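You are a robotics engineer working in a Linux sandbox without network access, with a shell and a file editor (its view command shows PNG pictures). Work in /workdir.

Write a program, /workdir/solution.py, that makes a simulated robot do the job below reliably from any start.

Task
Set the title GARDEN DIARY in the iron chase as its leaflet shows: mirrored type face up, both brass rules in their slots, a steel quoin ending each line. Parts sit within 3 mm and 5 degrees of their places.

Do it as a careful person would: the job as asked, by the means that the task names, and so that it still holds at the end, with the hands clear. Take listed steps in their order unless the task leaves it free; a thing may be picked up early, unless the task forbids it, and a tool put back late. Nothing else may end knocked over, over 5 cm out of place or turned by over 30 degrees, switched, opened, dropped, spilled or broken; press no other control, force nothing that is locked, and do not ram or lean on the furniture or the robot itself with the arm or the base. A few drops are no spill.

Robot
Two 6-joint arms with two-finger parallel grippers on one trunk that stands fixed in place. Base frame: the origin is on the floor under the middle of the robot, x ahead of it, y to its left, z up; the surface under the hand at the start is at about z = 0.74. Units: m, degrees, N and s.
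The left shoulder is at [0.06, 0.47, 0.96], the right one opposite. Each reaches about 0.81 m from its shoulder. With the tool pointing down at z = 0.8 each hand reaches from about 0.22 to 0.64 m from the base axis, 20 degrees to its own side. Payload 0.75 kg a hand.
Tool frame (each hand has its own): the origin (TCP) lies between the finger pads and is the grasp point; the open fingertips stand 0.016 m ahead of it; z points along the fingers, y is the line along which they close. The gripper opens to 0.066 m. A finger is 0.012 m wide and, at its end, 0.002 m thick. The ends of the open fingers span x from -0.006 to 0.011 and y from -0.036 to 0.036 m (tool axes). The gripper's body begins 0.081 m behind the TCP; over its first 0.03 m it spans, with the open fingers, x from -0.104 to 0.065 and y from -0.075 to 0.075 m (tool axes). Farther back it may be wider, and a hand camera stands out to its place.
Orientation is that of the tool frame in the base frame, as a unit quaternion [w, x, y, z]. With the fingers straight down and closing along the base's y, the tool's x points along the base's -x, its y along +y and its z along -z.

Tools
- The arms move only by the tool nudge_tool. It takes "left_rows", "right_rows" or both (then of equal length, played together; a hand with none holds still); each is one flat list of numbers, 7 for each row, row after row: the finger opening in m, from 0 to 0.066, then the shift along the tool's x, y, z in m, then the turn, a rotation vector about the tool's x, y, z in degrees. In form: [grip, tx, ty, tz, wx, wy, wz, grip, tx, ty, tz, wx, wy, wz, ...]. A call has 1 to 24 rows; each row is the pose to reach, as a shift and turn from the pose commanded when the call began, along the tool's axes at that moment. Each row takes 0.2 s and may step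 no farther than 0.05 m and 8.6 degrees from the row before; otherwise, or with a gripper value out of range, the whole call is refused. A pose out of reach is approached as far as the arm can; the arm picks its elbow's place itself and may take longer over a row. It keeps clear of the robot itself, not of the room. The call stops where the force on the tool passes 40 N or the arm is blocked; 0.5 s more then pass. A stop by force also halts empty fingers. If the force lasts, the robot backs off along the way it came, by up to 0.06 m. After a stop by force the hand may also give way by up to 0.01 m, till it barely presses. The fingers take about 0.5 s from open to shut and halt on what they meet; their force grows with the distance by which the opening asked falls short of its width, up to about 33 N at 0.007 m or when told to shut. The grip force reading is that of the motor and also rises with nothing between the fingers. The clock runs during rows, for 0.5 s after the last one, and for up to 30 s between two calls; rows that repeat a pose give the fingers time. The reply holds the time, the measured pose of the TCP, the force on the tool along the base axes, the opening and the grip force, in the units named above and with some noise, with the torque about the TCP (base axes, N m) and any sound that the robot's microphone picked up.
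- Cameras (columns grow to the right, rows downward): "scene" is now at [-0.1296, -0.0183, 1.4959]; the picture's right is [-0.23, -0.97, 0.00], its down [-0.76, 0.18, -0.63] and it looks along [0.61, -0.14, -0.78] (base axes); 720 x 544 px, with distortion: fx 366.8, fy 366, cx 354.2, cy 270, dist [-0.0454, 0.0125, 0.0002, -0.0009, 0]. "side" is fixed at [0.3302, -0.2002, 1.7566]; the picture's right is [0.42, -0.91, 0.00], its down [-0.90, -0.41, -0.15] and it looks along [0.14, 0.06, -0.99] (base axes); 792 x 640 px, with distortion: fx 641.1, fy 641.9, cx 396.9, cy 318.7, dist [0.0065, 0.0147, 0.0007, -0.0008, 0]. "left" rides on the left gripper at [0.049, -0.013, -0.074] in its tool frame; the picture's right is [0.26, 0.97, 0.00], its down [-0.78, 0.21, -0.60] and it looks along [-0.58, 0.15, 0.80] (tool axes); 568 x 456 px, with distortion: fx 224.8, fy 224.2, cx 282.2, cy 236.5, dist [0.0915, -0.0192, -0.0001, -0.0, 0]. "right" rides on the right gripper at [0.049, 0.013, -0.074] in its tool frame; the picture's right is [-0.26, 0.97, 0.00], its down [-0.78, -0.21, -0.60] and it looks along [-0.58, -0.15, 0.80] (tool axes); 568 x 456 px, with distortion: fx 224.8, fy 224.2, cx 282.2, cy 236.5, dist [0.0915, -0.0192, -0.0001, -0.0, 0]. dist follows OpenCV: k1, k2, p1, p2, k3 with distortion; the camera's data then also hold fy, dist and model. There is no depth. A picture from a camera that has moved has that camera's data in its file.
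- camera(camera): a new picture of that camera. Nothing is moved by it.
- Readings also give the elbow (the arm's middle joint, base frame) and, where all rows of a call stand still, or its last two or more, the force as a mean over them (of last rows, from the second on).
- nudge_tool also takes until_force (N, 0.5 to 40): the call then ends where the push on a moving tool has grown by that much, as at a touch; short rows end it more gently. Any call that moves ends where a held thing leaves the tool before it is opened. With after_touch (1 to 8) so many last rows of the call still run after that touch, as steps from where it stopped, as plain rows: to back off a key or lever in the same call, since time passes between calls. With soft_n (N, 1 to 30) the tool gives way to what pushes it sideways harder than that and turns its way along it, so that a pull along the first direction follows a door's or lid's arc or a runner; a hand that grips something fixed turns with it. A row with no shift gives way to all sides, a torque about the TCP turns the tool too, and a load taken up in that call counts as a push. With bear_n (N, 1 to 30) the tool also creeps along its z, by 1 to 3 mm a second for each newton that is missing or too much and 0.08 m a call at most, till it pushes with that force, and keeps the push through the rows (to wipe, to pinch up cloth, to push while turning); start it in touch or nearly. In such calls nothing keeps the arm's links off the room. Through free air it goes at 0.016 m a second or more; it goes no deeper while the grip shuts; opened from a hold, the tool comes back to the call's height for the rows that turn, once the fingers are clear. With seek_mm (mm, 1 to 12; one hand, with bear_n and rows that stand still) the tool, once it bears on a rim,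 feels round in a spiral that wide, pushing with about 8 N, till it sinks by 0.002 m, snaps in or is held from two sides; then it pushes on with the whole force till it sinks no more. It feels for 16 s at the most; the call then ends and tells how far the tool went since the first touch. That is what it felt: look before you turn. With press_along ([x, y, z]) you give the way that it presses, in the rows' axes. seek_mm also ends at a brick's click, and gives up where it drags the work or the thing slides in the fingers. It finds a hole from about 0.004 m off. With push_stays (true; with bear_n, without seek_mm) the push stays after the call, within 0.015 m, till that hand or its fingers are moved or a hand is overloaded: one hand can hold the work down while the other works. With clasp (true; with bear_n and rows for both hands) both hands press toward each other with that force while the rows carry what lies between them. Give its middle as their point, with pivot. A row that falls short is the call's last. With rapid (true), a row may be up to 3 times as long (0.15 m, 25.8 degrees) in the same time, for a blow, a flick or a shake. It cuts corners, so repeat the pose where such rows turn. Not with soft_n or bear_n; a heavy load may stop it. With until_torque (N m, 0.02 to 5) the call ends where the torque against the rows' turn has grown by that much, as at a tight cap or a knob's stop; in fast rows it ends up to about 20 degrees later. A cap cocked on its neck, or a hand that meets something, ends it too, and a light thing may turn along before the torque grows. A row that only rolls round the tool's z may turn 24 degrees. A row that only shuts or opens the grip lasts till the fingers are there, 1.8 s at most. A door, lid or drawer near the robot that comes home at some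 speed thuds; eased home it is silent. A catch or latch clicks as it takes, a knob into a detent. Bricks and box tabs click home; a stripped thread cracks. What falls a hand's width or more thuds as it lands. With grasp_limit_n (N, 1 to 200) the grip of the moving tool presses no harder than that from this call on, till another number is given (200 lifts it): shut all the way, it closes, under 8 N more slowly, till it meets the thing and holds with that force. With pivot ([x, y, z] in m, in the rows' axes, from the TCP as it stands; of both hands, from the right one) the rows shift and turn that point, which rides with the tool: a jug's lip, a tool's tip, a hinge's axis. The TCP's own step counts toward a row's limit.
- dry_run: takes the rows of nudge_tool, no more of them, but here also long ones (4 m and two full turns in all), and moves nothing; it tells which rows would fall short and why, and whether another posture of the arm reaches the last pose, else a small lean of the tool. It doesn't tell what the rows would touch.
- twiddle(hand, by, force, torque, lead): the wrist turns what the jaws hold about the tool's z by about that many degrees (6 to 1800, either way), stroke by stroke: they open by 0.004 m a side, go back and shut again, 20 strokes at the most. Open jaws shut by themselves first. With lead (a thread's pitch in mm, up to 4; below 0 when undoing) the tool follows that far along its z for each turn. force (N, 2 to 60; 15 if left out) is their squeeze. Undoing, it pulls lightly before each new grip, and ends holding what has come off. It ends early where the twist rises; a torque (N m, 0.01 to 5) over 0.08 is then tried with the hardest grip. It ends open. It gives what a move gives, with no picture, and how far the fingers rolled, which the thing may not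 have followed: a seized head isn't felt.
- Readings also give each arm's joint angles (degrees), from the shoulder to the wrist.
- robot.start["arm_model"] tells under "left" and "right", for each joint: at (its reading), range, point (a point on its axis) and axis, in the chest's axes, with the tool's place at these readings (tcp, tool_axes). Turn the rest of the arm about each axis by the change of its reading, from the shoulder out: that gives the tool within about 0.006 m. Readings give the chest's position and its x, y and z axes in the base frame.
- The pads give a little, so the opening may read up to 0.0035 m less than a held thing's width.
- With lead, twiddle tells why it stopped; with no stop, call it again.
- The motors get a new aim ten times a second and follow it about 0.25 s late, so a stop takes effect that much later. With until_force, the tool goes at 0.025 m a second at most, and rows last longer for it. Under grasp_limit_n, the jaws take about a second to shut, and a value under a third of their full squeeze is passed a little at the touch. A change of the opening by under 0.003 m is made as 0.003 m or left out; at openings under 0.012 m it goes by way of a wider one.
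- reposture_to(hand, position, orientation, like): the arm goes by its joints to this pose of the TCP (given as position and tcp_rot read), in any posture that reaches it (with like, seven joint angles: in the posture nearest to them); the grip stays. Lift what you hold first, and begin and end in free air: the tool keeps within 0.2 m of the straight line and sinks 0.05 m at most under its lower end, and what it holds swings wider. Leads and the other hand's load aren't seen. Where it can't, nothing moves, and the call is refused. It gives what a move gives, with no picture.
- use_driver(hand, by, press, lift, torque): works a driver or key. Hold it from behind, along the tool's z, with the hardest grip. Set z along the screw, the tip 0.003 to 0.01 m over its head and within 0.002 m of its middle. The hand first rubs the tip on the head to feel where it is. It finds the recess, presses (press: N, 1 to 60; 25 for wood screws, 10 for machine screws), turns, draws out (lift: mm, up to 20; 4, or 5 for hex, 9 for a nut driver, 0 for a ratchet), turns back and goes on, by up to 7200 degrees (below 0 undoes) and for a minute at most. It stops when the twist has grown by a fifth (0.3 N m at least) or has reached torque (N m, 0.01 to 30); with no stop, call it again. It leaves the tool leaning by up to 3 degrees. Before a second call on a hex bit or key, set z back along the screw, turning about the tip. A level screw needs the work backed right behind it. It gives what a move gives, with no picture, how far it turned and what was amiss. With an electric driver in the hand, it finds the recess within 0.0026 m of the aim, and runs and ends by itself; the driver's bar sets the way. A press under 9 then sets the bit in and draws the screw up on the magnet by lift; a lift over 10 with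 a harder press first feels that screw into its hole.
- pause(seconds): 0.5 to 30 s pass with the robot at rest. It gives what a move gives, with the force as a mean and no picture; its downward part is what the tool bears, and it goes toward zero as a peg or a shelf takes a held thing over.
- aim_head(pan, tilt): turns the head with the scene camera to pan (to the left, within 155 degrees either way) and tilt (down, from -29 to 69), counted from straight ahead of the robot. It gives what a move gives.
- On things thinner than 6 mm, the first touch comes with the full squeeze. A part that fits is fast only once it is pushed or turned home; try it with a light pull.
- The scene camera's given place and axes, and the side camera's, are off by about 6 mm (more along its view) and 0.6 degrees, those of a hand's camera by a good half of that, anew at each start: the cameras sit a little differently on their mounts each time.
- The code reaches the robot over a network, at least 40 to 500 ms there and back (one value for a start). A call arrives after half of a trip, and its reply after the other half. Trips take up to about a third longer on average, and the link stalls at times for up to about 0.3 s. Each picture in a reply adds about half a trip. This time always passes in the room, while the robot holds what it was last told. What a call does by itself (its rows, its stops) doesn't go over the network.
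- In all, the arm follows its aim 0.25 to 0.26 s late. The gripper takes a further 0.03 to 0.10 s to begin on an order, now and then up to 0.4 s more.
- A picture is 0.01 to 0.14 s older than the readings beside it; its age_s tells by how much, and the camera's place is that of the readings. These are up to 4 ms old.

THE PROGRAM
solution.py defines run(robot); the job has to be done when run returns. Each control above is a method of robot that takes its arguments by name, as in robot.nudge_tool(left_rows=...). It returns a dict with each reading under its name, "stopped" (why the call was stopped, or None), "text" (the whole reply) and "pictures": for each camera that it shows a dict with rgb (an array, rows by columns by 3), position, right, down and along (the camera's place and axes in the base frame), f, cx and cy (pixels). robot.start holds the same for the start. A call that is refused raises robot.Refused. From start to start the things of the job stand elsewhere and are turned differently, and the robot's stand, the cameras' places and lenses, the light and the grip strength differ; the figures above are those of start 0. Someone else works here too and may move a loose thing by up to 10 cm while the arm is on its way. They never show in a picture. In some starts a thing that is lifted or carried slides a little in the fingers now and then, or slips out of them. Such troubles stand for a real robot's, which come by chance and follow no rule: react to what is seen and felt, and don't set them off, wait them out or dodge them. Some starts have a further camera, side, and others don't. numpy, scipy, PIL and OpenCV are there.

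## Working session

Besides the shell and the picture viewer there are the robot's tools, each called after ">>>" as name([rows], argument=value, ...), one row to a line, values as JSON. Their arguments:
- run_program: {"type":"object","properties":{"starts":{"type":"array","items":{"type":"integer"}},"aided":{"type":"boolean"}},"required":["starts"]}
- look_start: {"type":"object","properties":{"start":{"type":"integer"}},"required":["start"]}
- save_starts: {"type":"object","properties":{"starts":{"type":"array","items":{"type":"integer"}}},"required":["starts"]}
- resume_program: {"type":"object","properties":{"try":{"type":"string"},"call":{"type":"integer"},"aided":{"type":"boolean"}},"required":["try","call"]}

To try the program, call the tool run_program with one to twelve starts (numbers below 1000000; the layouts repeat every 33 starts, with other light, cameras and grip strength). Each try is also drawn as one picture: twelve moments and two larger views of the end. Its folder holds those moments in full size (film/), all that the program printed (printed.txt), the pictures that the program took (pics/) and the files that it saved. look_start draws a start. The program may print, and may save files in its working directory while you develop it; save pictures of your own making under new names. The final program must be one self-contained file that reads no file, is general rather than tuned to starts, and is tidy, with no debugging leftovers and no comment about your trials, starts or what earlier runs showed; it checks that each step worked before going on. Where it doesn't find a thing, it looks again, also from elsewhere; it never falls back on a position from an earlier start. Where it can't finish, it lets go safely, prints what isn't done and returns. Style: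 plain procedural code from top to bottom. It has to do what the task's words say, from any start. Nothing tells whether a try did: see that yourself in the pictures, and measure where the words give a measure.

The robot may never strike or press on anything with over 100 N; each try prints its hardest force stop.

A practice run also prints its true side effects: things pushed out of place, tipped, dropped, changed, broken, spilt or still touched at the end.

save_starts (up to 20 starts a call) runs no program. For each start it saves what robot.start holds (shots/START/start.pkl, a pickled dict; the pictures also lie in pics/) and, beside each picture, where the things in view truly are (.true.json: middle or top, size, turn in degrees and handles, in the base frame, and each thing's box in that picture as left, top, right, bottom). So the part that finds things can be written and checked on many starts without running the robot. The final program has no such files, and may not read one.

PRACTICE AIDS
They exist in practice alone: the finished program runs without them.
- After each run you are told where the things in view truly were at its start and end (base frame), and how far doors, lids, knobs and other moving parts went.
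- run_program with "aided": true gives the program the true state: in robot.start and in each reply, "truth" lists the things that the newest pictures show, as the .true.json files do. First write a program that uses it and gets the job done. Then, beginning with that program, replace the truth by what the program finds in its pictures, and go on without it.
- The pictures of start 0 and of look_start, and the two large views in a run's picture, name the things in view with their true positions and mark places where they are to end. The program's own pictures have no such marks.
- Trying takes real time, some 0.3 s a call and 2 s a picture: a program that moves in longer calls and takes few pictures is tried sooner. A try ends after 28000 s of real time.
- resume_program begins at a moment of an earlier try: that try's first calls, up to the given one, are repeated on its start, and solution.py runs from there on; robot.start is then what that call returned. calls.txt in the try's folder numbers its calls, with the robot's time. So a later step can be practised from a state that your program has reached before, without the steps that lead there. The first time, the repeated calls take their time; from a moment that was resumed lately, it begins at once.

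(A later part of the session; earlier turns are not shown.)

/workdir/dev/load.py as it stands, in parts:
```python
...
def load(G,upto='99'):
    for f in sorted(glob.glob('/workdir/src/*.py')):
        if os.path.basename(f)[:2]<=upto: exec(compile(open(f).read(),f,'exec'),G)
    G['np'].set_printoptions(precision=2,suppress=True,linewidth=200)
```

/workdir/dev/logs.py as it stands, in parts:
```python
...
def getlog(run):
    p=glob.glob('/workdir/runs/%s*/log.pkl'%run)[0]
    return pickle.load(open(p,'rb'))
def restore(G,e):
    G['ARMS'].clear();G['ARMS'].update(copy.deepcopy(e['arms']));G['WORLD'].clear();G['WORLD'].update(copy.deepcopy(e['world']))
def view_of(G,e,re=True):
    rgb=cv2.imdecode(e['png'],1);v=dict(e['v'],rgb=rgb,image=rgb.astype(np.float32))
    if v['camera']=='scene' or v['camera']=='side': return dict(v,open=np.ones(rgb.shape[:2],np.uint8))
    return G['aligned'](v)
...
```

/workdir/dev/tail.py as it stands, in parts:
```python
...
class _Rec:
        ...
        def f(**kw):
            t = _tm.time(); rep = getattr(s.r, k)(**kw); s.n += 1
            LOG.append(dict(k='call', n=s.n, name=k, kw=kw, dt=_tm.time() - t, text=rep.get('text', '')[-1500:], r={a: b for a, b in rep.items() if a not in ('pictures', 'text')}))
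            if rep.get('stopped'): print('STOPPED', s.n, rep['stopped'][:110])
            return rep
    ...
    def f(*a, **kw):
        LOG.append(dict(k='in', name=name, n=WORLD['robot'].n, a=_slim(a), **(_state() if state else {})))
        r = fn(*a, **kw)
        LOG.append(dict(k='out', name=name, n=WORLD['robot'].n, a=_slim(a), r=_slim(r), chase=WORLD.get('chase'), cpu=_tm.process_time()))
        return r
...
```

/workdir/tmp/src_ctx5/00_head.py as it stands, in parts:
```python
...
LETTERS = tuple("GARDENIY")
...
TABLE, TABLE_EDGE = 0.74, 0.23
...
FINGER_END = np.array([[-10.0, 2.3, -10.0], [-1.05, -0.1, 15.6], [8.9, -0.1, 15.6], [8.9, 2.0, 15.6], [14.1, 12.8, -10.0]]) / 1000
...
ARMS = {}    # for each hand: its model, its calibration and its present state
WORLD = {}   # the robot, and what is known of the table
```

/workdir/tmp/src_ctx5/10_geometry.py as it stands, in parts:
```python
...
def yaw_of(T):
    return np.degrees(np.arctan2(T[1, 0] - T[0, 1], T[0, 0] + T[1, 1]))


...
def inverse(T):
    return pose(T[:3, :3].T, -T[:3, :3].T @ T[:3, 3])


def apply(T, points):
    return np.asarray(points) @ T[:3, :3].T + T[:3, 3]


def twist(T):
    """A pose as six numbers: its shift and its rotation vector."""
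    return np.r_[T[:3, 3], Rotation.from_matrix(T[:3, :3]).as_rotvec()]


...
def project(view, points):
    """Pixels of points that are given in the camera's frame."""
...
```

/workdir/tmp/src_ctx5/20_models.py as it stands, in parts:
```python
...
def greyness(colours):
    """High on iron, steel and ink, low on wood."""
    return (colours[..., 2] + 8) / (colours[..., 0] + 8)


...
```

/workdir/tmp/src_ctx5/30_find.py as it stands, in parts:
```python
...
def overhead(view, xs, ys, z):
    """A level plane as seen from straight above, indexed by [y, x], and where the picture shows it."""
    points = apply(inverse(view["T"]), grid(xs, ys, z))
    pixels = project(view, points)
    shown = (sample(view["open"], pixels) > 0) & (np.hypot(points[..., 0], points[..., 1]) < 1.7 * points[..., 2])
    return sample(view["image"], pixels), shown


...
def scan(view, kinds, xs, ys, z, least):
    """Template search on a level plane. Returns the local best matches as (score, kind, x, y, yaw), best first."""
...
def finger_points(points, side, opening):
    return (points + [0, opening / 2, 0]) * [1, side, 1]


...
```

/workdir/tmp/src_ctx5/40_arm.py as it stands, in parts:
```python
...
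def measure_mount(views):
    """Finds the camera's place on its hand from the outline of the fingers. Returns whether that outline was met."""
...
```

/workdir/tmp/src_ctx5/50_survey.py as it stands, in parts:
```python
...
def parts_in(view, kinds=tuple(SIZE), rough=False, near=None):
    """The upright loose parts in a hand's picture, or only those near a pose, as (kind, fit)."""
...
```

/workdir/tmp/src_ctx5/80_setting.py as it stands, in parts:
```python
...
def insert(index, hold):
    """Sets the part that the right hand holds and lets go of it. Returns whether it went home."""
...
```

```bash
cd /workdir && export OPENBLAS_NUM_THREADS=1 && python dev/tr.py 024_start173 362 385 f | head -50; python dev/tr.py 024_start187 448 462 f | head -30;  python dev/tr.py 024_start193 398 412 f | head -30
```

```text
362 < settle True
363 < pick (4.1,0.0,26.7|0.0 ln179.6)
363 < fetch (4.1,0.0,26.7|0.0 ln179.6)
363 > insert 14 (4.1,0.0,26.7|0.0 ln179.6)
367 VIEW right
367 < held [-0.  0. -0.  0.  0.  0.]
    fit chase 0.36 51 [ 0.4 -1.   1.8 -0.3 -0.  -0.5]
367 < chase False (334.8,-107.4,744.5|-179.9 ln0.6)
370 VIEW right
    fit chase 0.83 306 [ 0.6  0.1  1.7 -0.9 -0.4 -0.2]
370 < chase True (334.2,-107.5,746.2|179.9 ln0.9)
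    fit chase 0.83 307 [-0.   0.   0.  -0.9 -0.4  0. ]
370 < chase True (334.2,-107.5,746.2|179.9 ln1.0)
370 < find_chase None
373 VIEW right
373 < held [-0.  0. -0.  0.  0.  0.]
    fit chase 0.37 53 [ 2.6 -0.9  0.1 -0.3 -0.2 -0.3]
373 < chase False (334.2,-107.5,746.2|179.9 ln1.0)
376 VIEW right
    fit chase 0.84 309 [-0.   0.1 -0.3 -0.7 -0.3 -0. ]
376 < chase True (334.2,-107.6,746.0|179.9 ln0.8)
    fit chase 0.84 309 [-0.   0.  -0.  -0.7 -0.3 -0. ]
376 < chase True (334.2,-107.6,746.0|179.9 ln0.8)
376 < find_chase None
379 VIEW right
379 < held [-0.  0. -0.  0.  0.  0.]
    fit chase 0.45 63 [ 2.4 -1.4  0.3 -0.4 -0.2 -0.3]
379 < chase False (334.2,-107.6,746.0|179.9 ln0.8)
382 VIEW right
    fit chase 0.84 307 [ 0.1  0.  -0.  -0.8 -0.4  0. ]
382 < chase True (334.0,-107.6,746.0|179.9 ln0.9)
    fit chase 0.84 307 [-0.   0.   0.  -0.8 -0.4  0. ]
382 < chase True (334.1,-107.6,746.0|179.9 ln0.9)
382 < find_chase None
385 VIEW right
385 < held [-0.  0. -0.  0.  0.  0.]
    fit chase 0.43 60 [ 2.2 -1.3  0.5 -0.4 -0.2 -0.4]
385 < chase False (334.1,-107.6,746.0|179.9 ln0.9)
449 < settle True
450 < pick (4.3,0.0,27.8|0.0 ln179.9)
450 < fetch (4.3,0.0,27.8|0.0 ln179.9)
450 > insert 16 (4.3,0.0,27.8|0.0 ln179.9)
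453 VIEW right
    fit 22x32 0.80 47 [ 0.4 -0.   0.9 -0.  -0.3  0.1]
    fit 22x32 0.80 48 [ 2.3  0.  -0.7 -0.  -3.   0. ]
453 < held [ 0.4  0.   0.9  0.  -0.3  0. ]
    fit chase 0.44 142 [ 0.4  0.8  0.5 -0.2  0.   0.1]
453 < chase False (408.2,-157.1,740.7|96.7 ln0.3)
455 VIEW right
    fit chase 0.63 187 [-0.2  0.9  0.5 -0.6  0.1  0. ]
455 < chase True (407.3,-157.5,741.3|96.7 ln0.6)
    fit chase 0.64 188 [ 0.  -0.  -0.  -0.6  0.1 -0. ]
455 < chase True (407.3,-157.5,741.3|96.7 ln0.6)
455 < find_chase None
457 VIEW right
    fit 22x32 0.75 44 [-0.   0.   0.1 -0.  -0.1  0.1]
    fit 22x32 0.76 44 [ 1.7  0.  -1.5 -0.  -2.3  0.1]
457 < held [-0.   0.   0.1  0.  -0.1  0. ]
    fit chase 0.46 147 [ 0.8 -0.1  0.1 -0.2  0.1  0.1]
457 < chase False (407.3,-157.5,741.3|96.7 ln0.6)
459 VIEW right
    fit chase 0.65 193 [-0.1  0.3 -0.  -0.6 -0.   0. ]
459 < chase True (407.1,-157.6,741.2|96.7 ln0.6)
    fit chase 0.65 192 [ 0.  -0.   0.  -0.6 -0.  -0. ]
459 < chase True (407.1,-157.6,741.2|96.7 ln0.6)
459 < find_chase None
461 VIEW right
    fit 22x32 0.67 46 [-0.9  0.  -1.   0.   0.  -0. ]
398 < settle True
399 < pick (3.4,0.0,29.3|0.0 ln180.0)
399 < fetch (3.4,0.0,29.3|0.0 ln180.0)
399 > insert 15 (3.4,0.0,29.3|0.0 ln180.0)
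402 VIEW right
    fit 22x32 0.86 50 [ 0.4  0.  -0.2 -0.1  0.4  0.1]
    fit 22x32 0.86 50 [ 0.2  0.  -0.  -0.1  0.7  0.1]
402 < held [ 0.4  0.  -0.2  0.   0.4  0. ]
    fit chase 0.47 136 [ 0.6  0.2  0.9 -0.1 -0.2 -0. ]
402 < chase False (420.2,-173.0,741.6|98.0 ln0.7)
404 VIEW right
    fit chase 0.67 203 [ 0.1  0.6  0.7 -0.2 -0.3  0.1]
404 < chase True (419.6,-173.0,742.3|98.1 ln0.4)
    fit chase 0.67 203 [ 0.   0.   0.  -0.3 -0.3 -0. ]
404 < chase True (419.6,-173.0,742.3|98.1 ln0.4)
404 < find_chase None
406 VIEW right
    fit 22x32 0.86 50 [-0.   0.  -0.  -0.1  0.   0.1]
    fit 22x32 0.88 51 [-0.1  0.   0.  -0.1  0.1  0.1]
406 < held [-0.  0. -0.  0.  0.  0.]
    fit chase 0.47 137 [ 0.5 -0.3 -0.1 -0.1 -0.2 -0.1]
406 < chase False (419.6,-173.0,742.3|98.1 ln0.4)
408 VIEW right
    fit chase 0.74 229 [-0.2  0.  -0.2 -0.2 -0.3 -0. ]
408 < chase True (419.6,-173.2,742.1|98.1 ln0.4)
    fit chase 0.74 229 [-0.  -0.  -0.  -0.3 -0.3 -0. ]
408 < chase True (419.6,-173.2,742.1|98.1 ln0.4)
408 < find_chase None
410 VIEW right
    fit 22x32 0.86 50 [-0.   0.  -0.  -0.1 -0.   0.1]
```

```bash
cd /workdir && export OPENBLAS_NUM_THREADS=1 && python dev/ag.py 024_start173 367,370 1.3 2 && cp tmp/a.png tmp/a1.png && python dev/ag.py 024_start187 453,455 1.3 2 && cp tmp/a.png tmp/a2.png && python dev/ag.py 024_start193 402,404 1.3 2 && python -c "
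import cv2,numpy as np
cv2.imwrite('tmp/a.png',np.vstack([cv2.imread('tmp/%s.png'%n) for n in ('a1','a2','a')]))"
```

```text
(no output)
```

View /workdir/tmp/a.png

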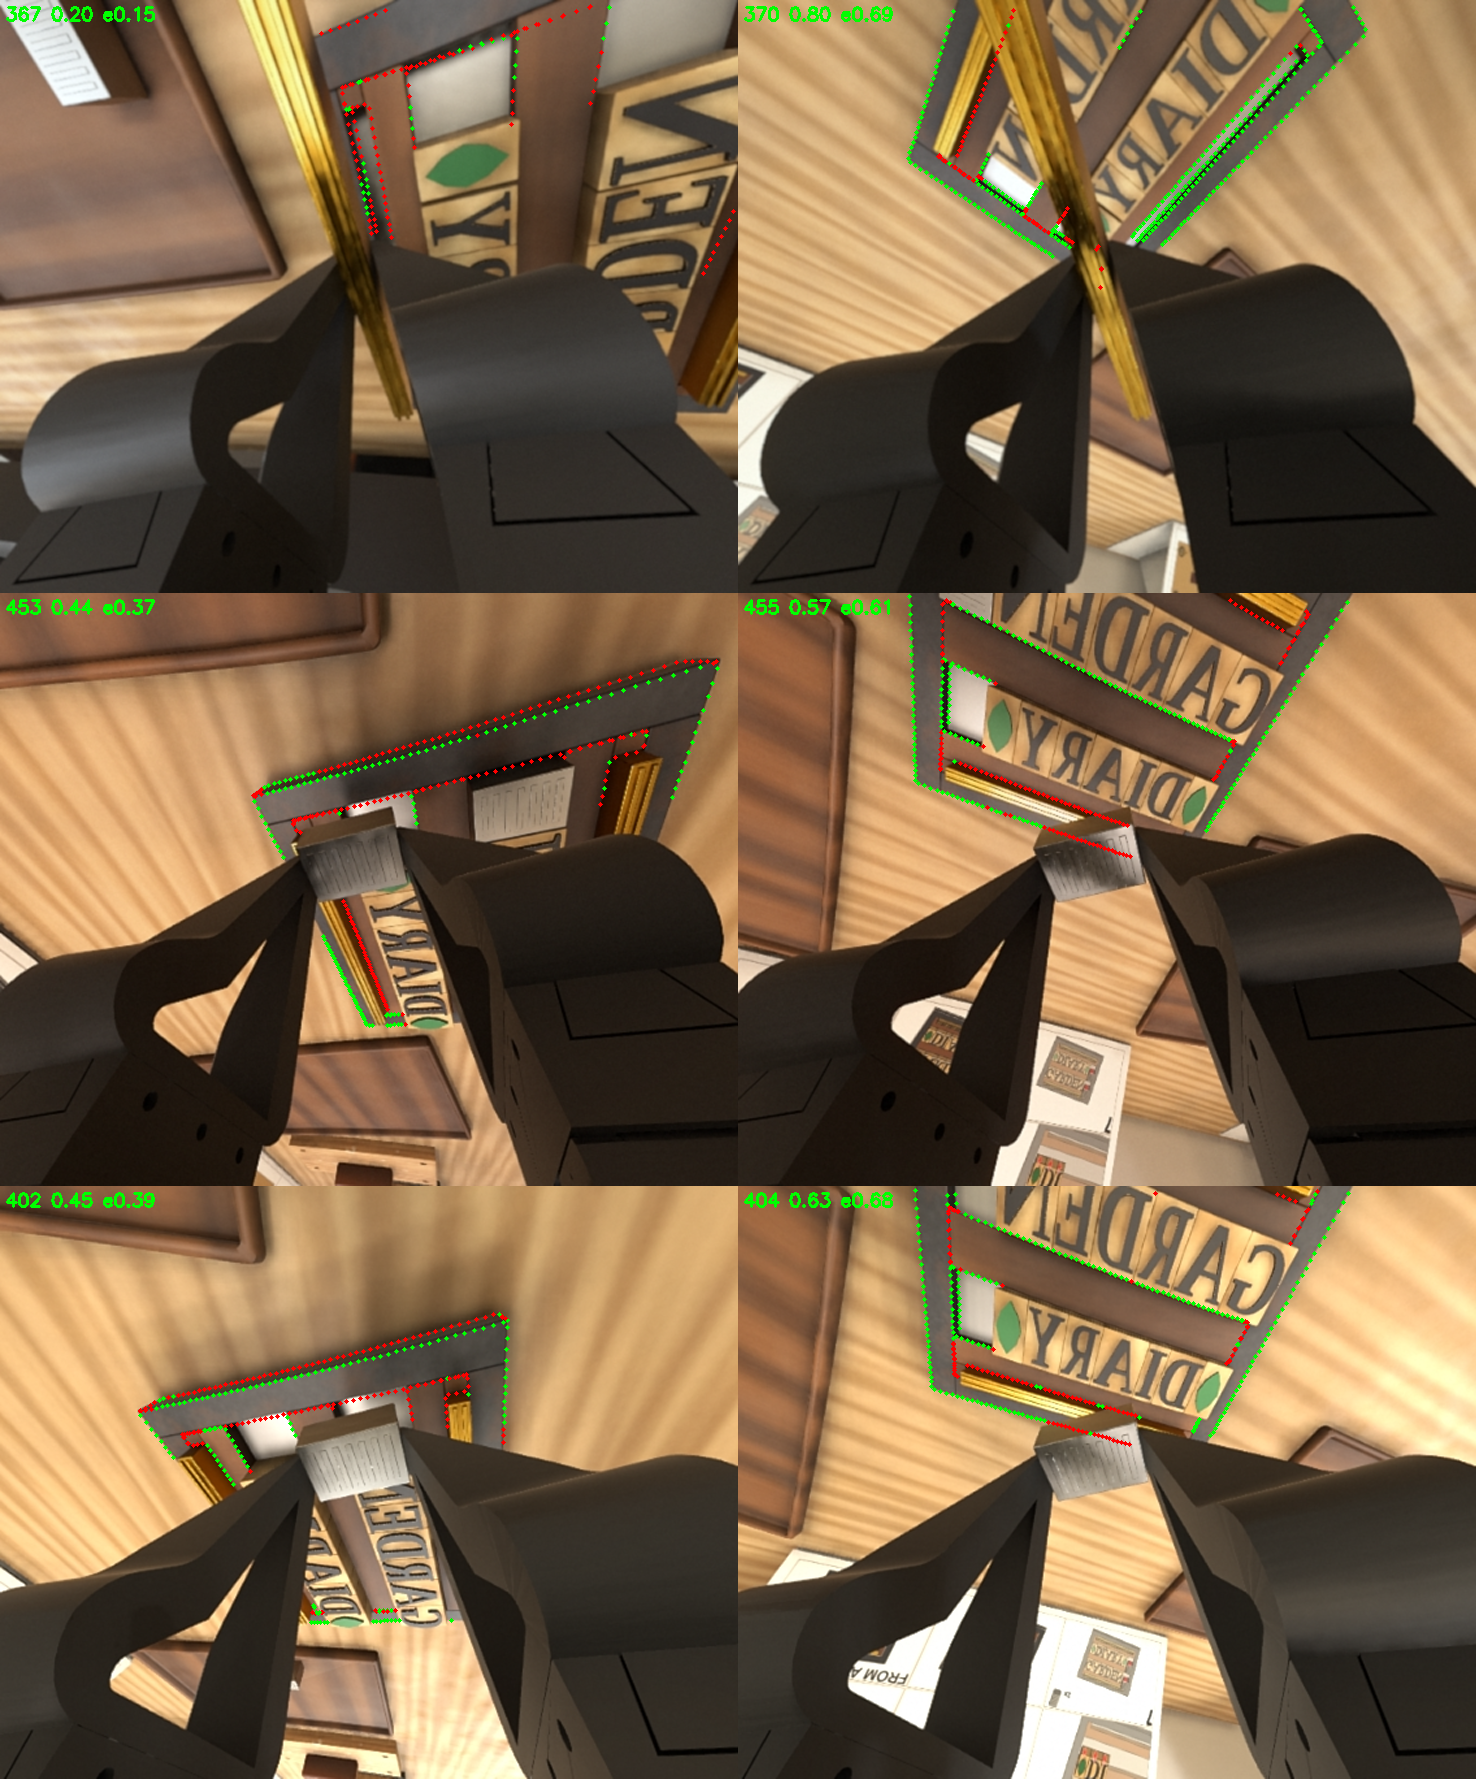

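```bash
cd /workdir && export OPENBLAS_NUM_THREADS=1; python dev/tr.py 024_start167 296 330 mf | cut -c1-170 | head -70; echo; python dev/tr.py 024_start185 0 60 | head -60
```

```text
296   mv l 5 [505  10 881] err [-0.3 -1.5 -1.7] [ 0.4  0.2 -0.5] gap 65.8
297 VIEW left
    fit 22x32 1.00 71 [-1.2  0.4  0.3 -0.4  0.1  4.1]
    fit leaf 0.12 15 [ 2.6  0.   0.1  0.  -0.  -3. ]
    fit leaf 0.27 20 [-0.3 -2.6  0.4  0.  -0.  -3.6]
    fit leaf 0.14 22 [-2.  -0.6  0.4  0.  -0.  -1.5]
    fit 22x32 0.35 25 [-0.   0.8 -0.4 -0.   0.   4. ]
    fit R 0.15 34 [  0.5   1.3   0.5  -0.1   0.1 -19.3]
    fit leaf 0.10 13 [-1.  -5.8  0.1  0.  -0.  -1.1]
    fit 22x32 0.14 13 [-0.1 -0.  -0.6  0.  -0.1  2.7]
    fit leaf 0.34 44 [-0.7 -4.  -0.7 -0.1  0.  -4.4]
    fit I 0.59 79 [ 2.3  2.  -2.   0.1 -0.  -5.6]
298   mv l 5 [336 300 904] err [-1.9 -0.   0.9] [-0.2 -0.2  0.5] gap 65.8
299   mv r 5 [ 536 -297  870] err [-2.3  0.9  0.1] [-0.2  0.3  0.1] gap 65.8
300 VIEW right
    fit leaf 0.98 127 [-0.3 -0.5 -0.8 -0.1  0.1 -2. ]
    fit A 0.20 42 [ 0.2 -0.7 -0.6  0.  -0.  -4.6]
    fit Y 0.29 54 [ -1.7   3.9  -0.8  -0.1  -0.  -13. ]
    fit 22x32 0.98 120 [-0.5  1.  -1.9  0.  -0.2  3.6]
    fit leaf 0.23 31 [ 3.8  5.4  0.1 -0.  -0.   3.8]
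    fit R 0.11 24 [ 3.4 -1.9 -1.2  0.  -0.2 -4.7]
    fit leaf 0.09 10 [-3.9  2.  -0.1  0.  -0.  -1.1]
    fit leaf 0.27 36 [1.1 5.2 0.5 0.1 0.1 4.4]
    fit leaf 0.00 0 [0. 0. 0. 0. 0. 0.]
    fit 150x8 0.34 63 [ 8.2 -3.1 -0.3 -0.2  0.1 -1.8]
301   mv r 5 [ 621 -161  875] err [ 1.1  4.1 -2.4] [0.  0.2 0.5] gap 65.8
302 VIEW right
    fit 22x32 0.29 20 [ 4.3 -2.9  0.1  0.   0.  -2.4]
    fit 22x32 0.30 21 [ 4.9 -7.6 -0.1  0.   0.  -0.7]
    fit 22x32 0.38 21 [ 3.4 -0.   0.2  0.   0.  -0.9]
    fit 22x32 0.29 20 [ 3.1 -0.   0.1  0.   0.  -1.1]
    fit 22x32 0.30 21 [ 3.8 -4.1  0.   0.   0.  -2.9]
    fit 22x32 0.28 20 [ 2.6  0.   0.1  0.   0.  -1.9]
    fit 22x32 0.62 33 [ 2.9 -0.2  1.4 -0.  -0.3  0. ]
    fit 22x32 0.29 21 [ 1.7 -0.   0.1  0.   0.  -0.6]
    fit 22x32 0.31 22 [ 1.4 -0.9  0.1 -0.  -0.  -1.3]
    fit A 0.09 13 [ 2.4 -6.2 -0.4  0.  -0.   2.3]
    fit A 0.11 24 [-3.3  0.1 -0.1  0.1  0.  -3.2]
303   mv r 5 [ 356 -380  864] err [-3.4 -3.   1.1] [-0.2  0.1 -0.3] gap 65.8
304   mv l 5 [284 -30 876] err [-0.1  1.1 -2.8] [ 0.2 -0.1 -0.4] gap 65.8
305 VIEW left
    fit 22x32 0.30 20 [-0.7  0.   0.   0.  -0.   0.5]
    fit leaf 0.05 5 [-2.7  1.4  0.1 -0.  -0.  -7.8]
    fit 22x32 0.42 30 [-1.3 -0.4  0.4 -0.   0.  -0. ]
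    fit R 0.15 36 [-1.5 -0.7 -0.1  0.1  0.  -5.6]
    fit A 0.26 64 [-2.3 -1.1 -0.1  0.  -0.   5.3]
    fit Y 0.18 39 [-2.6  2.8  0.6 -0.  -0.1 -4.3]
306   mv l 5 [336 300 904] err [-1.1  0.2  0.2] [-0.3 -0.5  0.2] gap 65.8
307   mv r 5 [ 293 -285  870] err [-0.3  1.  -0.6] [0.2 0.1 0. ] gap 65.8
308 VIEW right
    fit Y 0.18 32 [-0.  -3.1 -0.8  0.1  0.1 10.3]
    fit I 0.24 40 [ 1.6  0.4  0.4 -0.  -0.2 -9.2]
    fit leaf 0.10 15 [ 1.8 -2.6  0.1  0.   0.   8.4]
    fit A 0.22 49 [ -1.3  -0.   -0.2  -0.   -0.1 -11.2]
    fit Y 0.09 19 [-2.3 -0.   0.2 -0.  -0.  -0.9]
    fit leaf 0.16 26 [ 1.2  4.4 -0.2 -0.   0.  10.4]
    fit R 0.15 35 [ 2.3 -4.   0.5 -0.  -0.  -2.7]
    fit R 0.26 59 [-2.9  2.1  0.2  0.2 -0.   5.2]
    fit R 0.14 34 [-1.1  2.4  1.  -0.  -0.1 -6.9]
309   mv r 5 [ 356 -380  864] err [-0.9 -0.6  1.8] [-0.2 -0.1  0. ] gap 65.8
310   mv l 5 [593  36 873] err [-1.4  0.  -3.7] [ 0.1  0.7 -0. ] gap 65.8
311 VIEW left
    fit I 0.00 0 [0. 0. 0. 0. 0. 0.]
    fit leaf 0.00 0 [0. 0. 0. 0. 0. 0.]
    fit Y 0.13 17 [-0.2  3.3  0.4  0.   0.   9.8]
    fit A 0.08 13 [ 0.9 -0.2  0.1 -0.  -0.  -1.8]
    fit R 0.94 186 [ 0.8 -5.3  0.8  0.3 -0.1  3.7]
    fit I 0.46 71 [ 1.4  2.2 -1.1 -0.1 -0.1 -2.3]
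311 < search None
311 > pick left R(662.4,87.2,744.0|-96.3 ln0.0) ln45

4 VIEW scene
4 > survey left
7 VIEW left
9 VIEW left
11 VIEW left
13 VIEW left
15 VIEW left
17 VIEW left
19 VIEW left
22 VIEW left
24 VIEW left
26 VIEW left
28 VIEW left
30 VIEW left
32 VIEW left
34 VIEW left
37 VIEW left
39 VIEW left
41 VIEW left
43 VIEW left
45 VIEW left
47 VIEW left
```

```bash
cd /workdir && export OPENBLAS_NUM_THREADS=1 && python dev/tr.py 024_start167 311 335 m | cut -c1-170 | head -50; cat dev/pics.py; python dev/pics.py 024_start185 7,9,11,13,15,17 0.8 3
```

```text
311 VIEW left
311 < search None
311 > pick left R(662.4,87.2,744.0|-96.3 ln0.0) ln45
312   mv l 5 [662  87 792] err [ 1.3  1.7 -3.5] [0.3 0.7 0.1] gap 43.8
313 VIEW left
313 < pick None
313 > search R 1
314   mv l 5 [624 124 873] err [-1.2  0.9  4.2] [-0.1 -0.7  0.3] gap 65.8
315 VIEW left
316   mv l 5 [621 157 855] err [-2.2 -1.2 -3. ] [-0.1  0.5 -0. ] gap 65.8
317 VIEW left
317 < search None
317 > search R 1
317 < search None
317 > pick left R(662.0,86.1,744.0|-96.2 ln0.0) ln45
318   mv l 5 [662  86 792] err [-1.7 -0.7 -5.5] [ 0.6  0.4 -0.3] gap 43.8
319 VIEW left
319 < pick None
319 > search R 1
320   mv l 5 [621 121 873] err [ 0.3 -1.8  5.5] [-0.7 -0.8 -0.4] gap 65.8
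321 VIEW left
322   mv l 5 [618 154 855] err [-0.7  1.6 -2.2] [0.1 0.6 0.4] gap 65.8
323 VIEW left
323 < search None
323 > search R 1
323 < search None
323 > pick left R(662.3,86.2,744.0|-96.2 ln0.0) ln45
324   mv l 5 [662  86 792] err [-0.9 -0.  -3.9] [0.4 0.3 0. ] gap 43.8
325 VIEW left
325 < pick None
325 > search R 1
326   mv l 5 [622 121 873] err [1.8 1.7 7.2] [-0.3 -0.7  0.4] gap 65.8
327 VIEW left
328   mv l 5 [619 155 855] err [-0.5  0.7 -4. ] [-0.1  0.3 -0.1] gap 65.8
329 VIEW left
329 < search None
329 > search R 1
329 < search None
329 > pick left R(661.8,86.1,744.0|-96.3 ln0.0) ln45
330   mv l 5 [662  86 792] err [-1.1 -0.6 -3.2] [ 0.4  0.  -0. ] gap 43.8
331 VIEW left
331 < pick None
331 > search R 1
332   mv l 5 [622 121 873] err [1.5 1.6 4.7] [-0.4 -0.3 -0.1] gap 65.8
333 VIEW left
334   mv l 5 [618 154 855] err [-0.4 -0.6 -2.4] [ 0.1  0.6 -0.1] gap 65.8
335 VIEW left
335 < search None
335 > search R 1
335 < search None
# pics.py RUN n1,n2,... [scale] [cols] : sheet of logged views (by call number)
import sys;sys.path.insert(0,'/workdir/dev');from logs import *
L=getlog(sys.argv[1]);ns=[int(x) for x in sys.argv[2].split(',')];f=float(sys.argv[3]) if len(sys.argv)>3 else 1;cols=int(sys.argv[4]) if len(sys.argv)>4 else min(3,len(ns))
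V={e['n']:e for e in L['log'] if e['k']=='view'};ims=[]
for n in ns:
    im=cv2.resize(cv2.imdecode(V[n]['png'],1)[:,:,::-1],(int(568*f),int(456*f)),interpolation=cv2.INTER_CUBIC);cv2.putText(im,str(n),(5,20),0,.6,(0,255,0),2);ims.append(im)
while len(ims)%cols: ims.append(ims[0]*0)
cv2.imwrite('/workdir/tmp/a.png',np.vstack([np.hstack(ims[k:k+cols]) for k in range(0,len(ims),cols)]))
```

View /workdir/tmp/a.png

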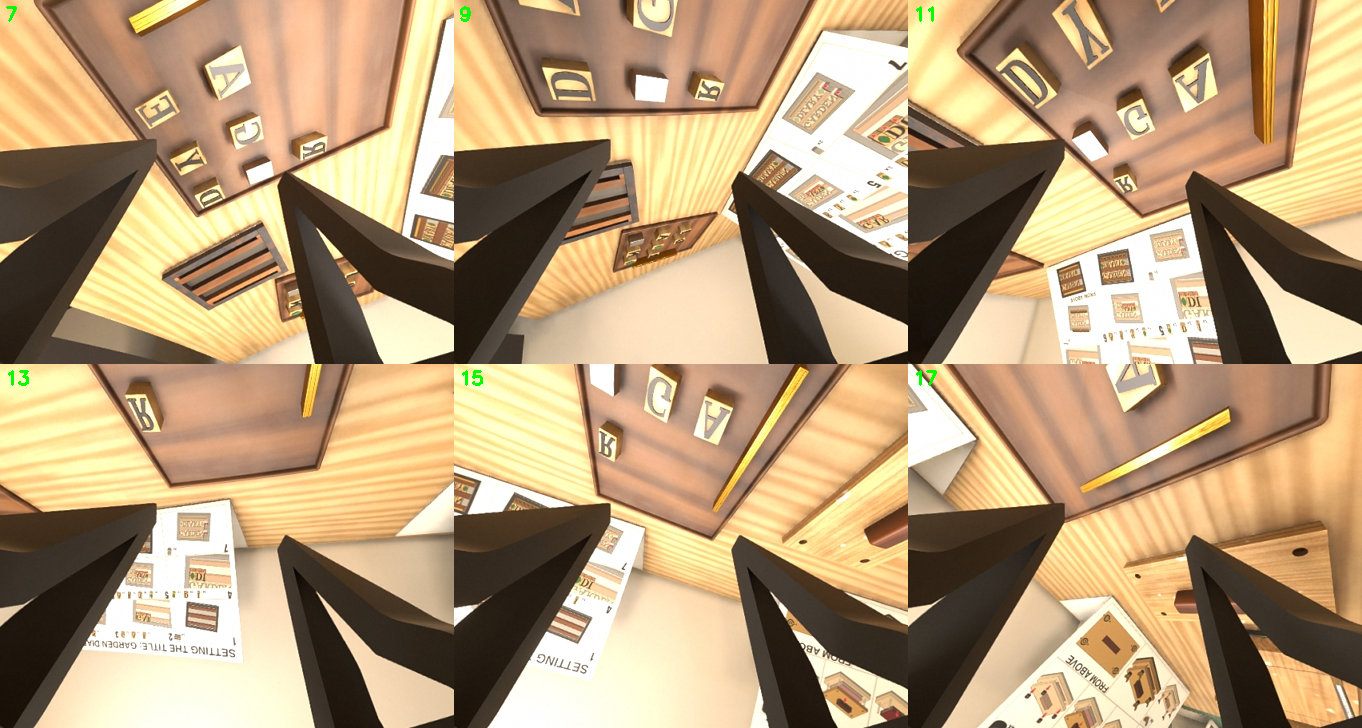

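```bash
cd /workdir && export OPENBLAS_NUM_THREADS=1 && cat dev/load.py && cat > tmp/c185.py <<'E'
import sys;sys.path.insert(0,'/workdir/dev');from load import *;load(globals());from logs import *
L=getlog('024_start185');V=[e for e in L['log'] if e['k']=='view' and e['v']['camera']=='left']
restore(globals(),V[0]);views=[view_of(globals(),e) for e in V[:7]]
print(measure_mount(views),twist(inverse(ARMS['left']['given_mount'])@ARMS['left']['mount'])*1000)
print([e['r'] for e in L['log'] if e['k']=='out' and e['name']=='calibrate'])
print(len([e for e in L['log'] if e['k']=='fit']))
v=views[0];light=np.max([v["image"] for v in views],0).astype(np.uint8)
im=cv2.resize(light[:,:,::-1],None,fx=2,fy=2)
for m,c in((ARMS['left']['given_mount'],(0,0,255)),(ARMS['left']['mount'],(0,255,0))):
  for side in(-1,1):
    p=project(v,apply(inverse(m),finger_points(FINGER_END,side,v['gap'])))*2
    cv2.polylines(im,[p.round().astype(np.int32)],False,c,1)
cv2.imwrite('tmp/a.png',im)
E
python tmp/c185.py
```

```text
import glob,pickle,os,sys,time
def load(G,upto='99'):
    for f in sorted(glob.glob('/workdir/src/*.py')):
        if os.path.basename(f)[:2]<=upto: exec(compile(open(f).read(),f,'exec'),G)
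    G['np'].set_printoptions(precision=2,suppress=True,linewidth=200)
True [ 2.62 -3.38  5.76  0.83  1.37 -1.69]
[]
892
```

```bash
cd /workdir && export OPENBLAS_NUM_THREADS=1 && cat >> tmp/c185.py <<'E'
print(WORLD['trays']['left'][:3,3],yaw_of(WORLD['trays']['left']))
import collections
for v in map(aligned,views):
    xs, ys = (np.arange(-0.24, 0.24, 0.002) + m for m in v["T"][:2, 3])
    ms=scan(v,LETTERS,xs,ys,TABLE+0.024,0.5)
    print([(m[1],round(float(m[0]),2),int(m[2]*1000),int(m[3]*1000)) for m in ms[:8]])
    print('   ',[(k,round(f['share'],2),f['count'],((v['T']@f['T'])[:3,3]*1000).round()) for k,f in parts_in(v,LETTERS,rough=True)])
print([(e['what'],round(e['share'],2),e['count']) for e in L['log'] if e['k']=='fit' and e['share']>.55 and e['n']<20])
E
python tmp/c185.py | cut -c1-900; cat shots/20/pics/*scene*.true.json | python -c "
import json,sys
for t in json.load(sys.stdin)['things']: print(t['name'],t.get('centre') or t.get('top'))" | head -20
```

```text
True [ 2.62 -3.38  5.76  0.83  1.37 -1.69]
[]
892
[0.61 0.15 0.74] 176.0099640926635
[('I', 0.72, 495, 183), ('I', 0.72, 613, 35), ('I', 0.71, 437, 23), ('I', 0.71, 437, 37), ('I', 0.71, 397, 97), ('I', 0.71, 511, -24), ('I', 0.7, 551, 3), ('I', 0.7, 439, 81)]
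    [('E', np.float64(0.99), 218, array([493., 187., 741.]))]
[('I', 0.81, 487, 77), ('D', 0.74, 487, 83), ('I', 0.67, 487, 89), ('I', 0.64, 707, 129), ('I', 0.64, 703, 49), ('I', 0.64, 705, 97), ('I', 0.64, 537, 21), ('I', 0.64, 703, 61)]
    [('D', np.float64(0.98), 216, array([488.,  83., 741.]))]
[('I', 0.78, 730, -55), ('I', 0.72, 698, 68), ('I', 0.71, 704, 270), ('I', 0.7, 704, 226), ('I', 0.69, 624, -13), ('I', 0.69, 700, 100), ('Y', 0.68, 490, 132), ('I', 0.68, 702, 190)]
    [('D', np.float64(0.96), 209, array([486.,  79., 746.])), ('Y', np.float64(0.99), 162, array([491., 133., 744.]))]
[('I', 0.75, 593, -29), ('I', 0.74, 635, -27), ('I', 0.72, 615, 22), ('I', 0.69, 613, -27), ('I', 0.69, 595, -19), ('I', 0.66, 613, -9), ('I', 0.66, 613, -1), ('I', 0.66, 613, -17)]
    []
[('I', 0.78, 588, -37), ('I', 0.72, 608, 10), ('I', 0.69, 630, -37), ('I', 0.69, 630, -23), ('I', 0.69, 606, -37), ('A', 0.67, 558, 74), ('I', 0.67, 716, 242), ('I', 0.67, 560, 170)]
    []
[('I', 0.76, 571, 229), ('I', 0.67, 719, 197), ('I', 0.67, 717, 95), ('I', 0.66, 719, 175), ('I', 0.65, 717, 137), ('Y', 0.65, 569, 231), ('I', 0.64, 599, 341), ('A', 0.64, 571, 233)]
    []
[('I', 0.72, 727, 126), ('I', 0.71, 573, 234), ('I', 0.71, 495, 184), ('I', 0.7, 533, 240), ('I', 0.68, 613, 228), ('I', 0.67, 731, 176), ('I', 0.67, 715, 152), ('I', 0.67, 621, 74)]
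    [('I', np.float64(0.78), 97, array([495., 184., 744.]))]
[('chase', np.float64(0.9), 608), ('290x228', np.float64(0.97), 264), ('290x228', np.float64(0.76), 162), ('I', np.float64(0.62), 89), ('E', np.float64(0.99), 218), ('I', np.float64(0.6), 82), ('I', np.float64(0.82), 127), ('D', np.float64(0.98), 216), ('Y', np.float64(0.99), 162), ('I', np.float64(0.78), 112), ('D', np.float64(0.96), 209), ('I', np.float64(0.78), 97)]
iron chase [0.439, -0.113, 0.748]
letter g type [0.566, 0.123, 0.756]
letter a type [0.589, -0.287, 0.756]
letter r type [0.63, 0.064, 0.756]
letter d type [0.642, -0.356, 0.756]
letter e type [0.502, 0.182, 0.756]
letter n type [0.51, -0.324, 0.756]
leaf ornament [0.498, -0.376, 0.756]
letter d type [0.494, 0.074, 0.756]
letter i type [0.655, -0.303, 0.756]
letter a type [0.57, 0.177, 0.756]
letter r type [0.564, -0.392, 0.756]
letter y type [0.498, 0.128, 0.756]
leaf ornament [0.576, -0.34, 0.756]
brass rule [0.573, -0.446, 0.756]
steel quoin [0.562, 0.069, 0.755]
```

```bash
cd /workdir && export OPENBLAS_NUM_THREADS=1 && cat > tmp/c185b.py <<'E'
import sys;sys.path.insert(0,'/workdir/dev');from load import *;load(globals());from logs import *
L=getlog('024_start185');V=[e for e in L['log'] if e['k']=='view' and e['v']['camera']=='left']
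restore(globals(),V[0]);views=[view_of(globals(),e) for e in V[:7]];measure_mount(views);rows=[]
for v in map(aligned,[views[i] for i in (0,2,4)]):
    c,s=overhead(v,np.arange(.46,.68,.0005),np.arange(.02,.24,.0005),TABLE+.024)
    g=np.clip((greyness(c)-.2)*300,0,255);b=np.clip(c[...,0],0,255)
    rows.append(np.hstack([c[:,:,::-1],np.dstack([g]*3),np.dstack([b]*3)]))
cv2.imwrite('tmp/a.png',np.vstack(rows).astype(np.uint8))
E
python tmp/c185b.py
```

```text
(no output)
```

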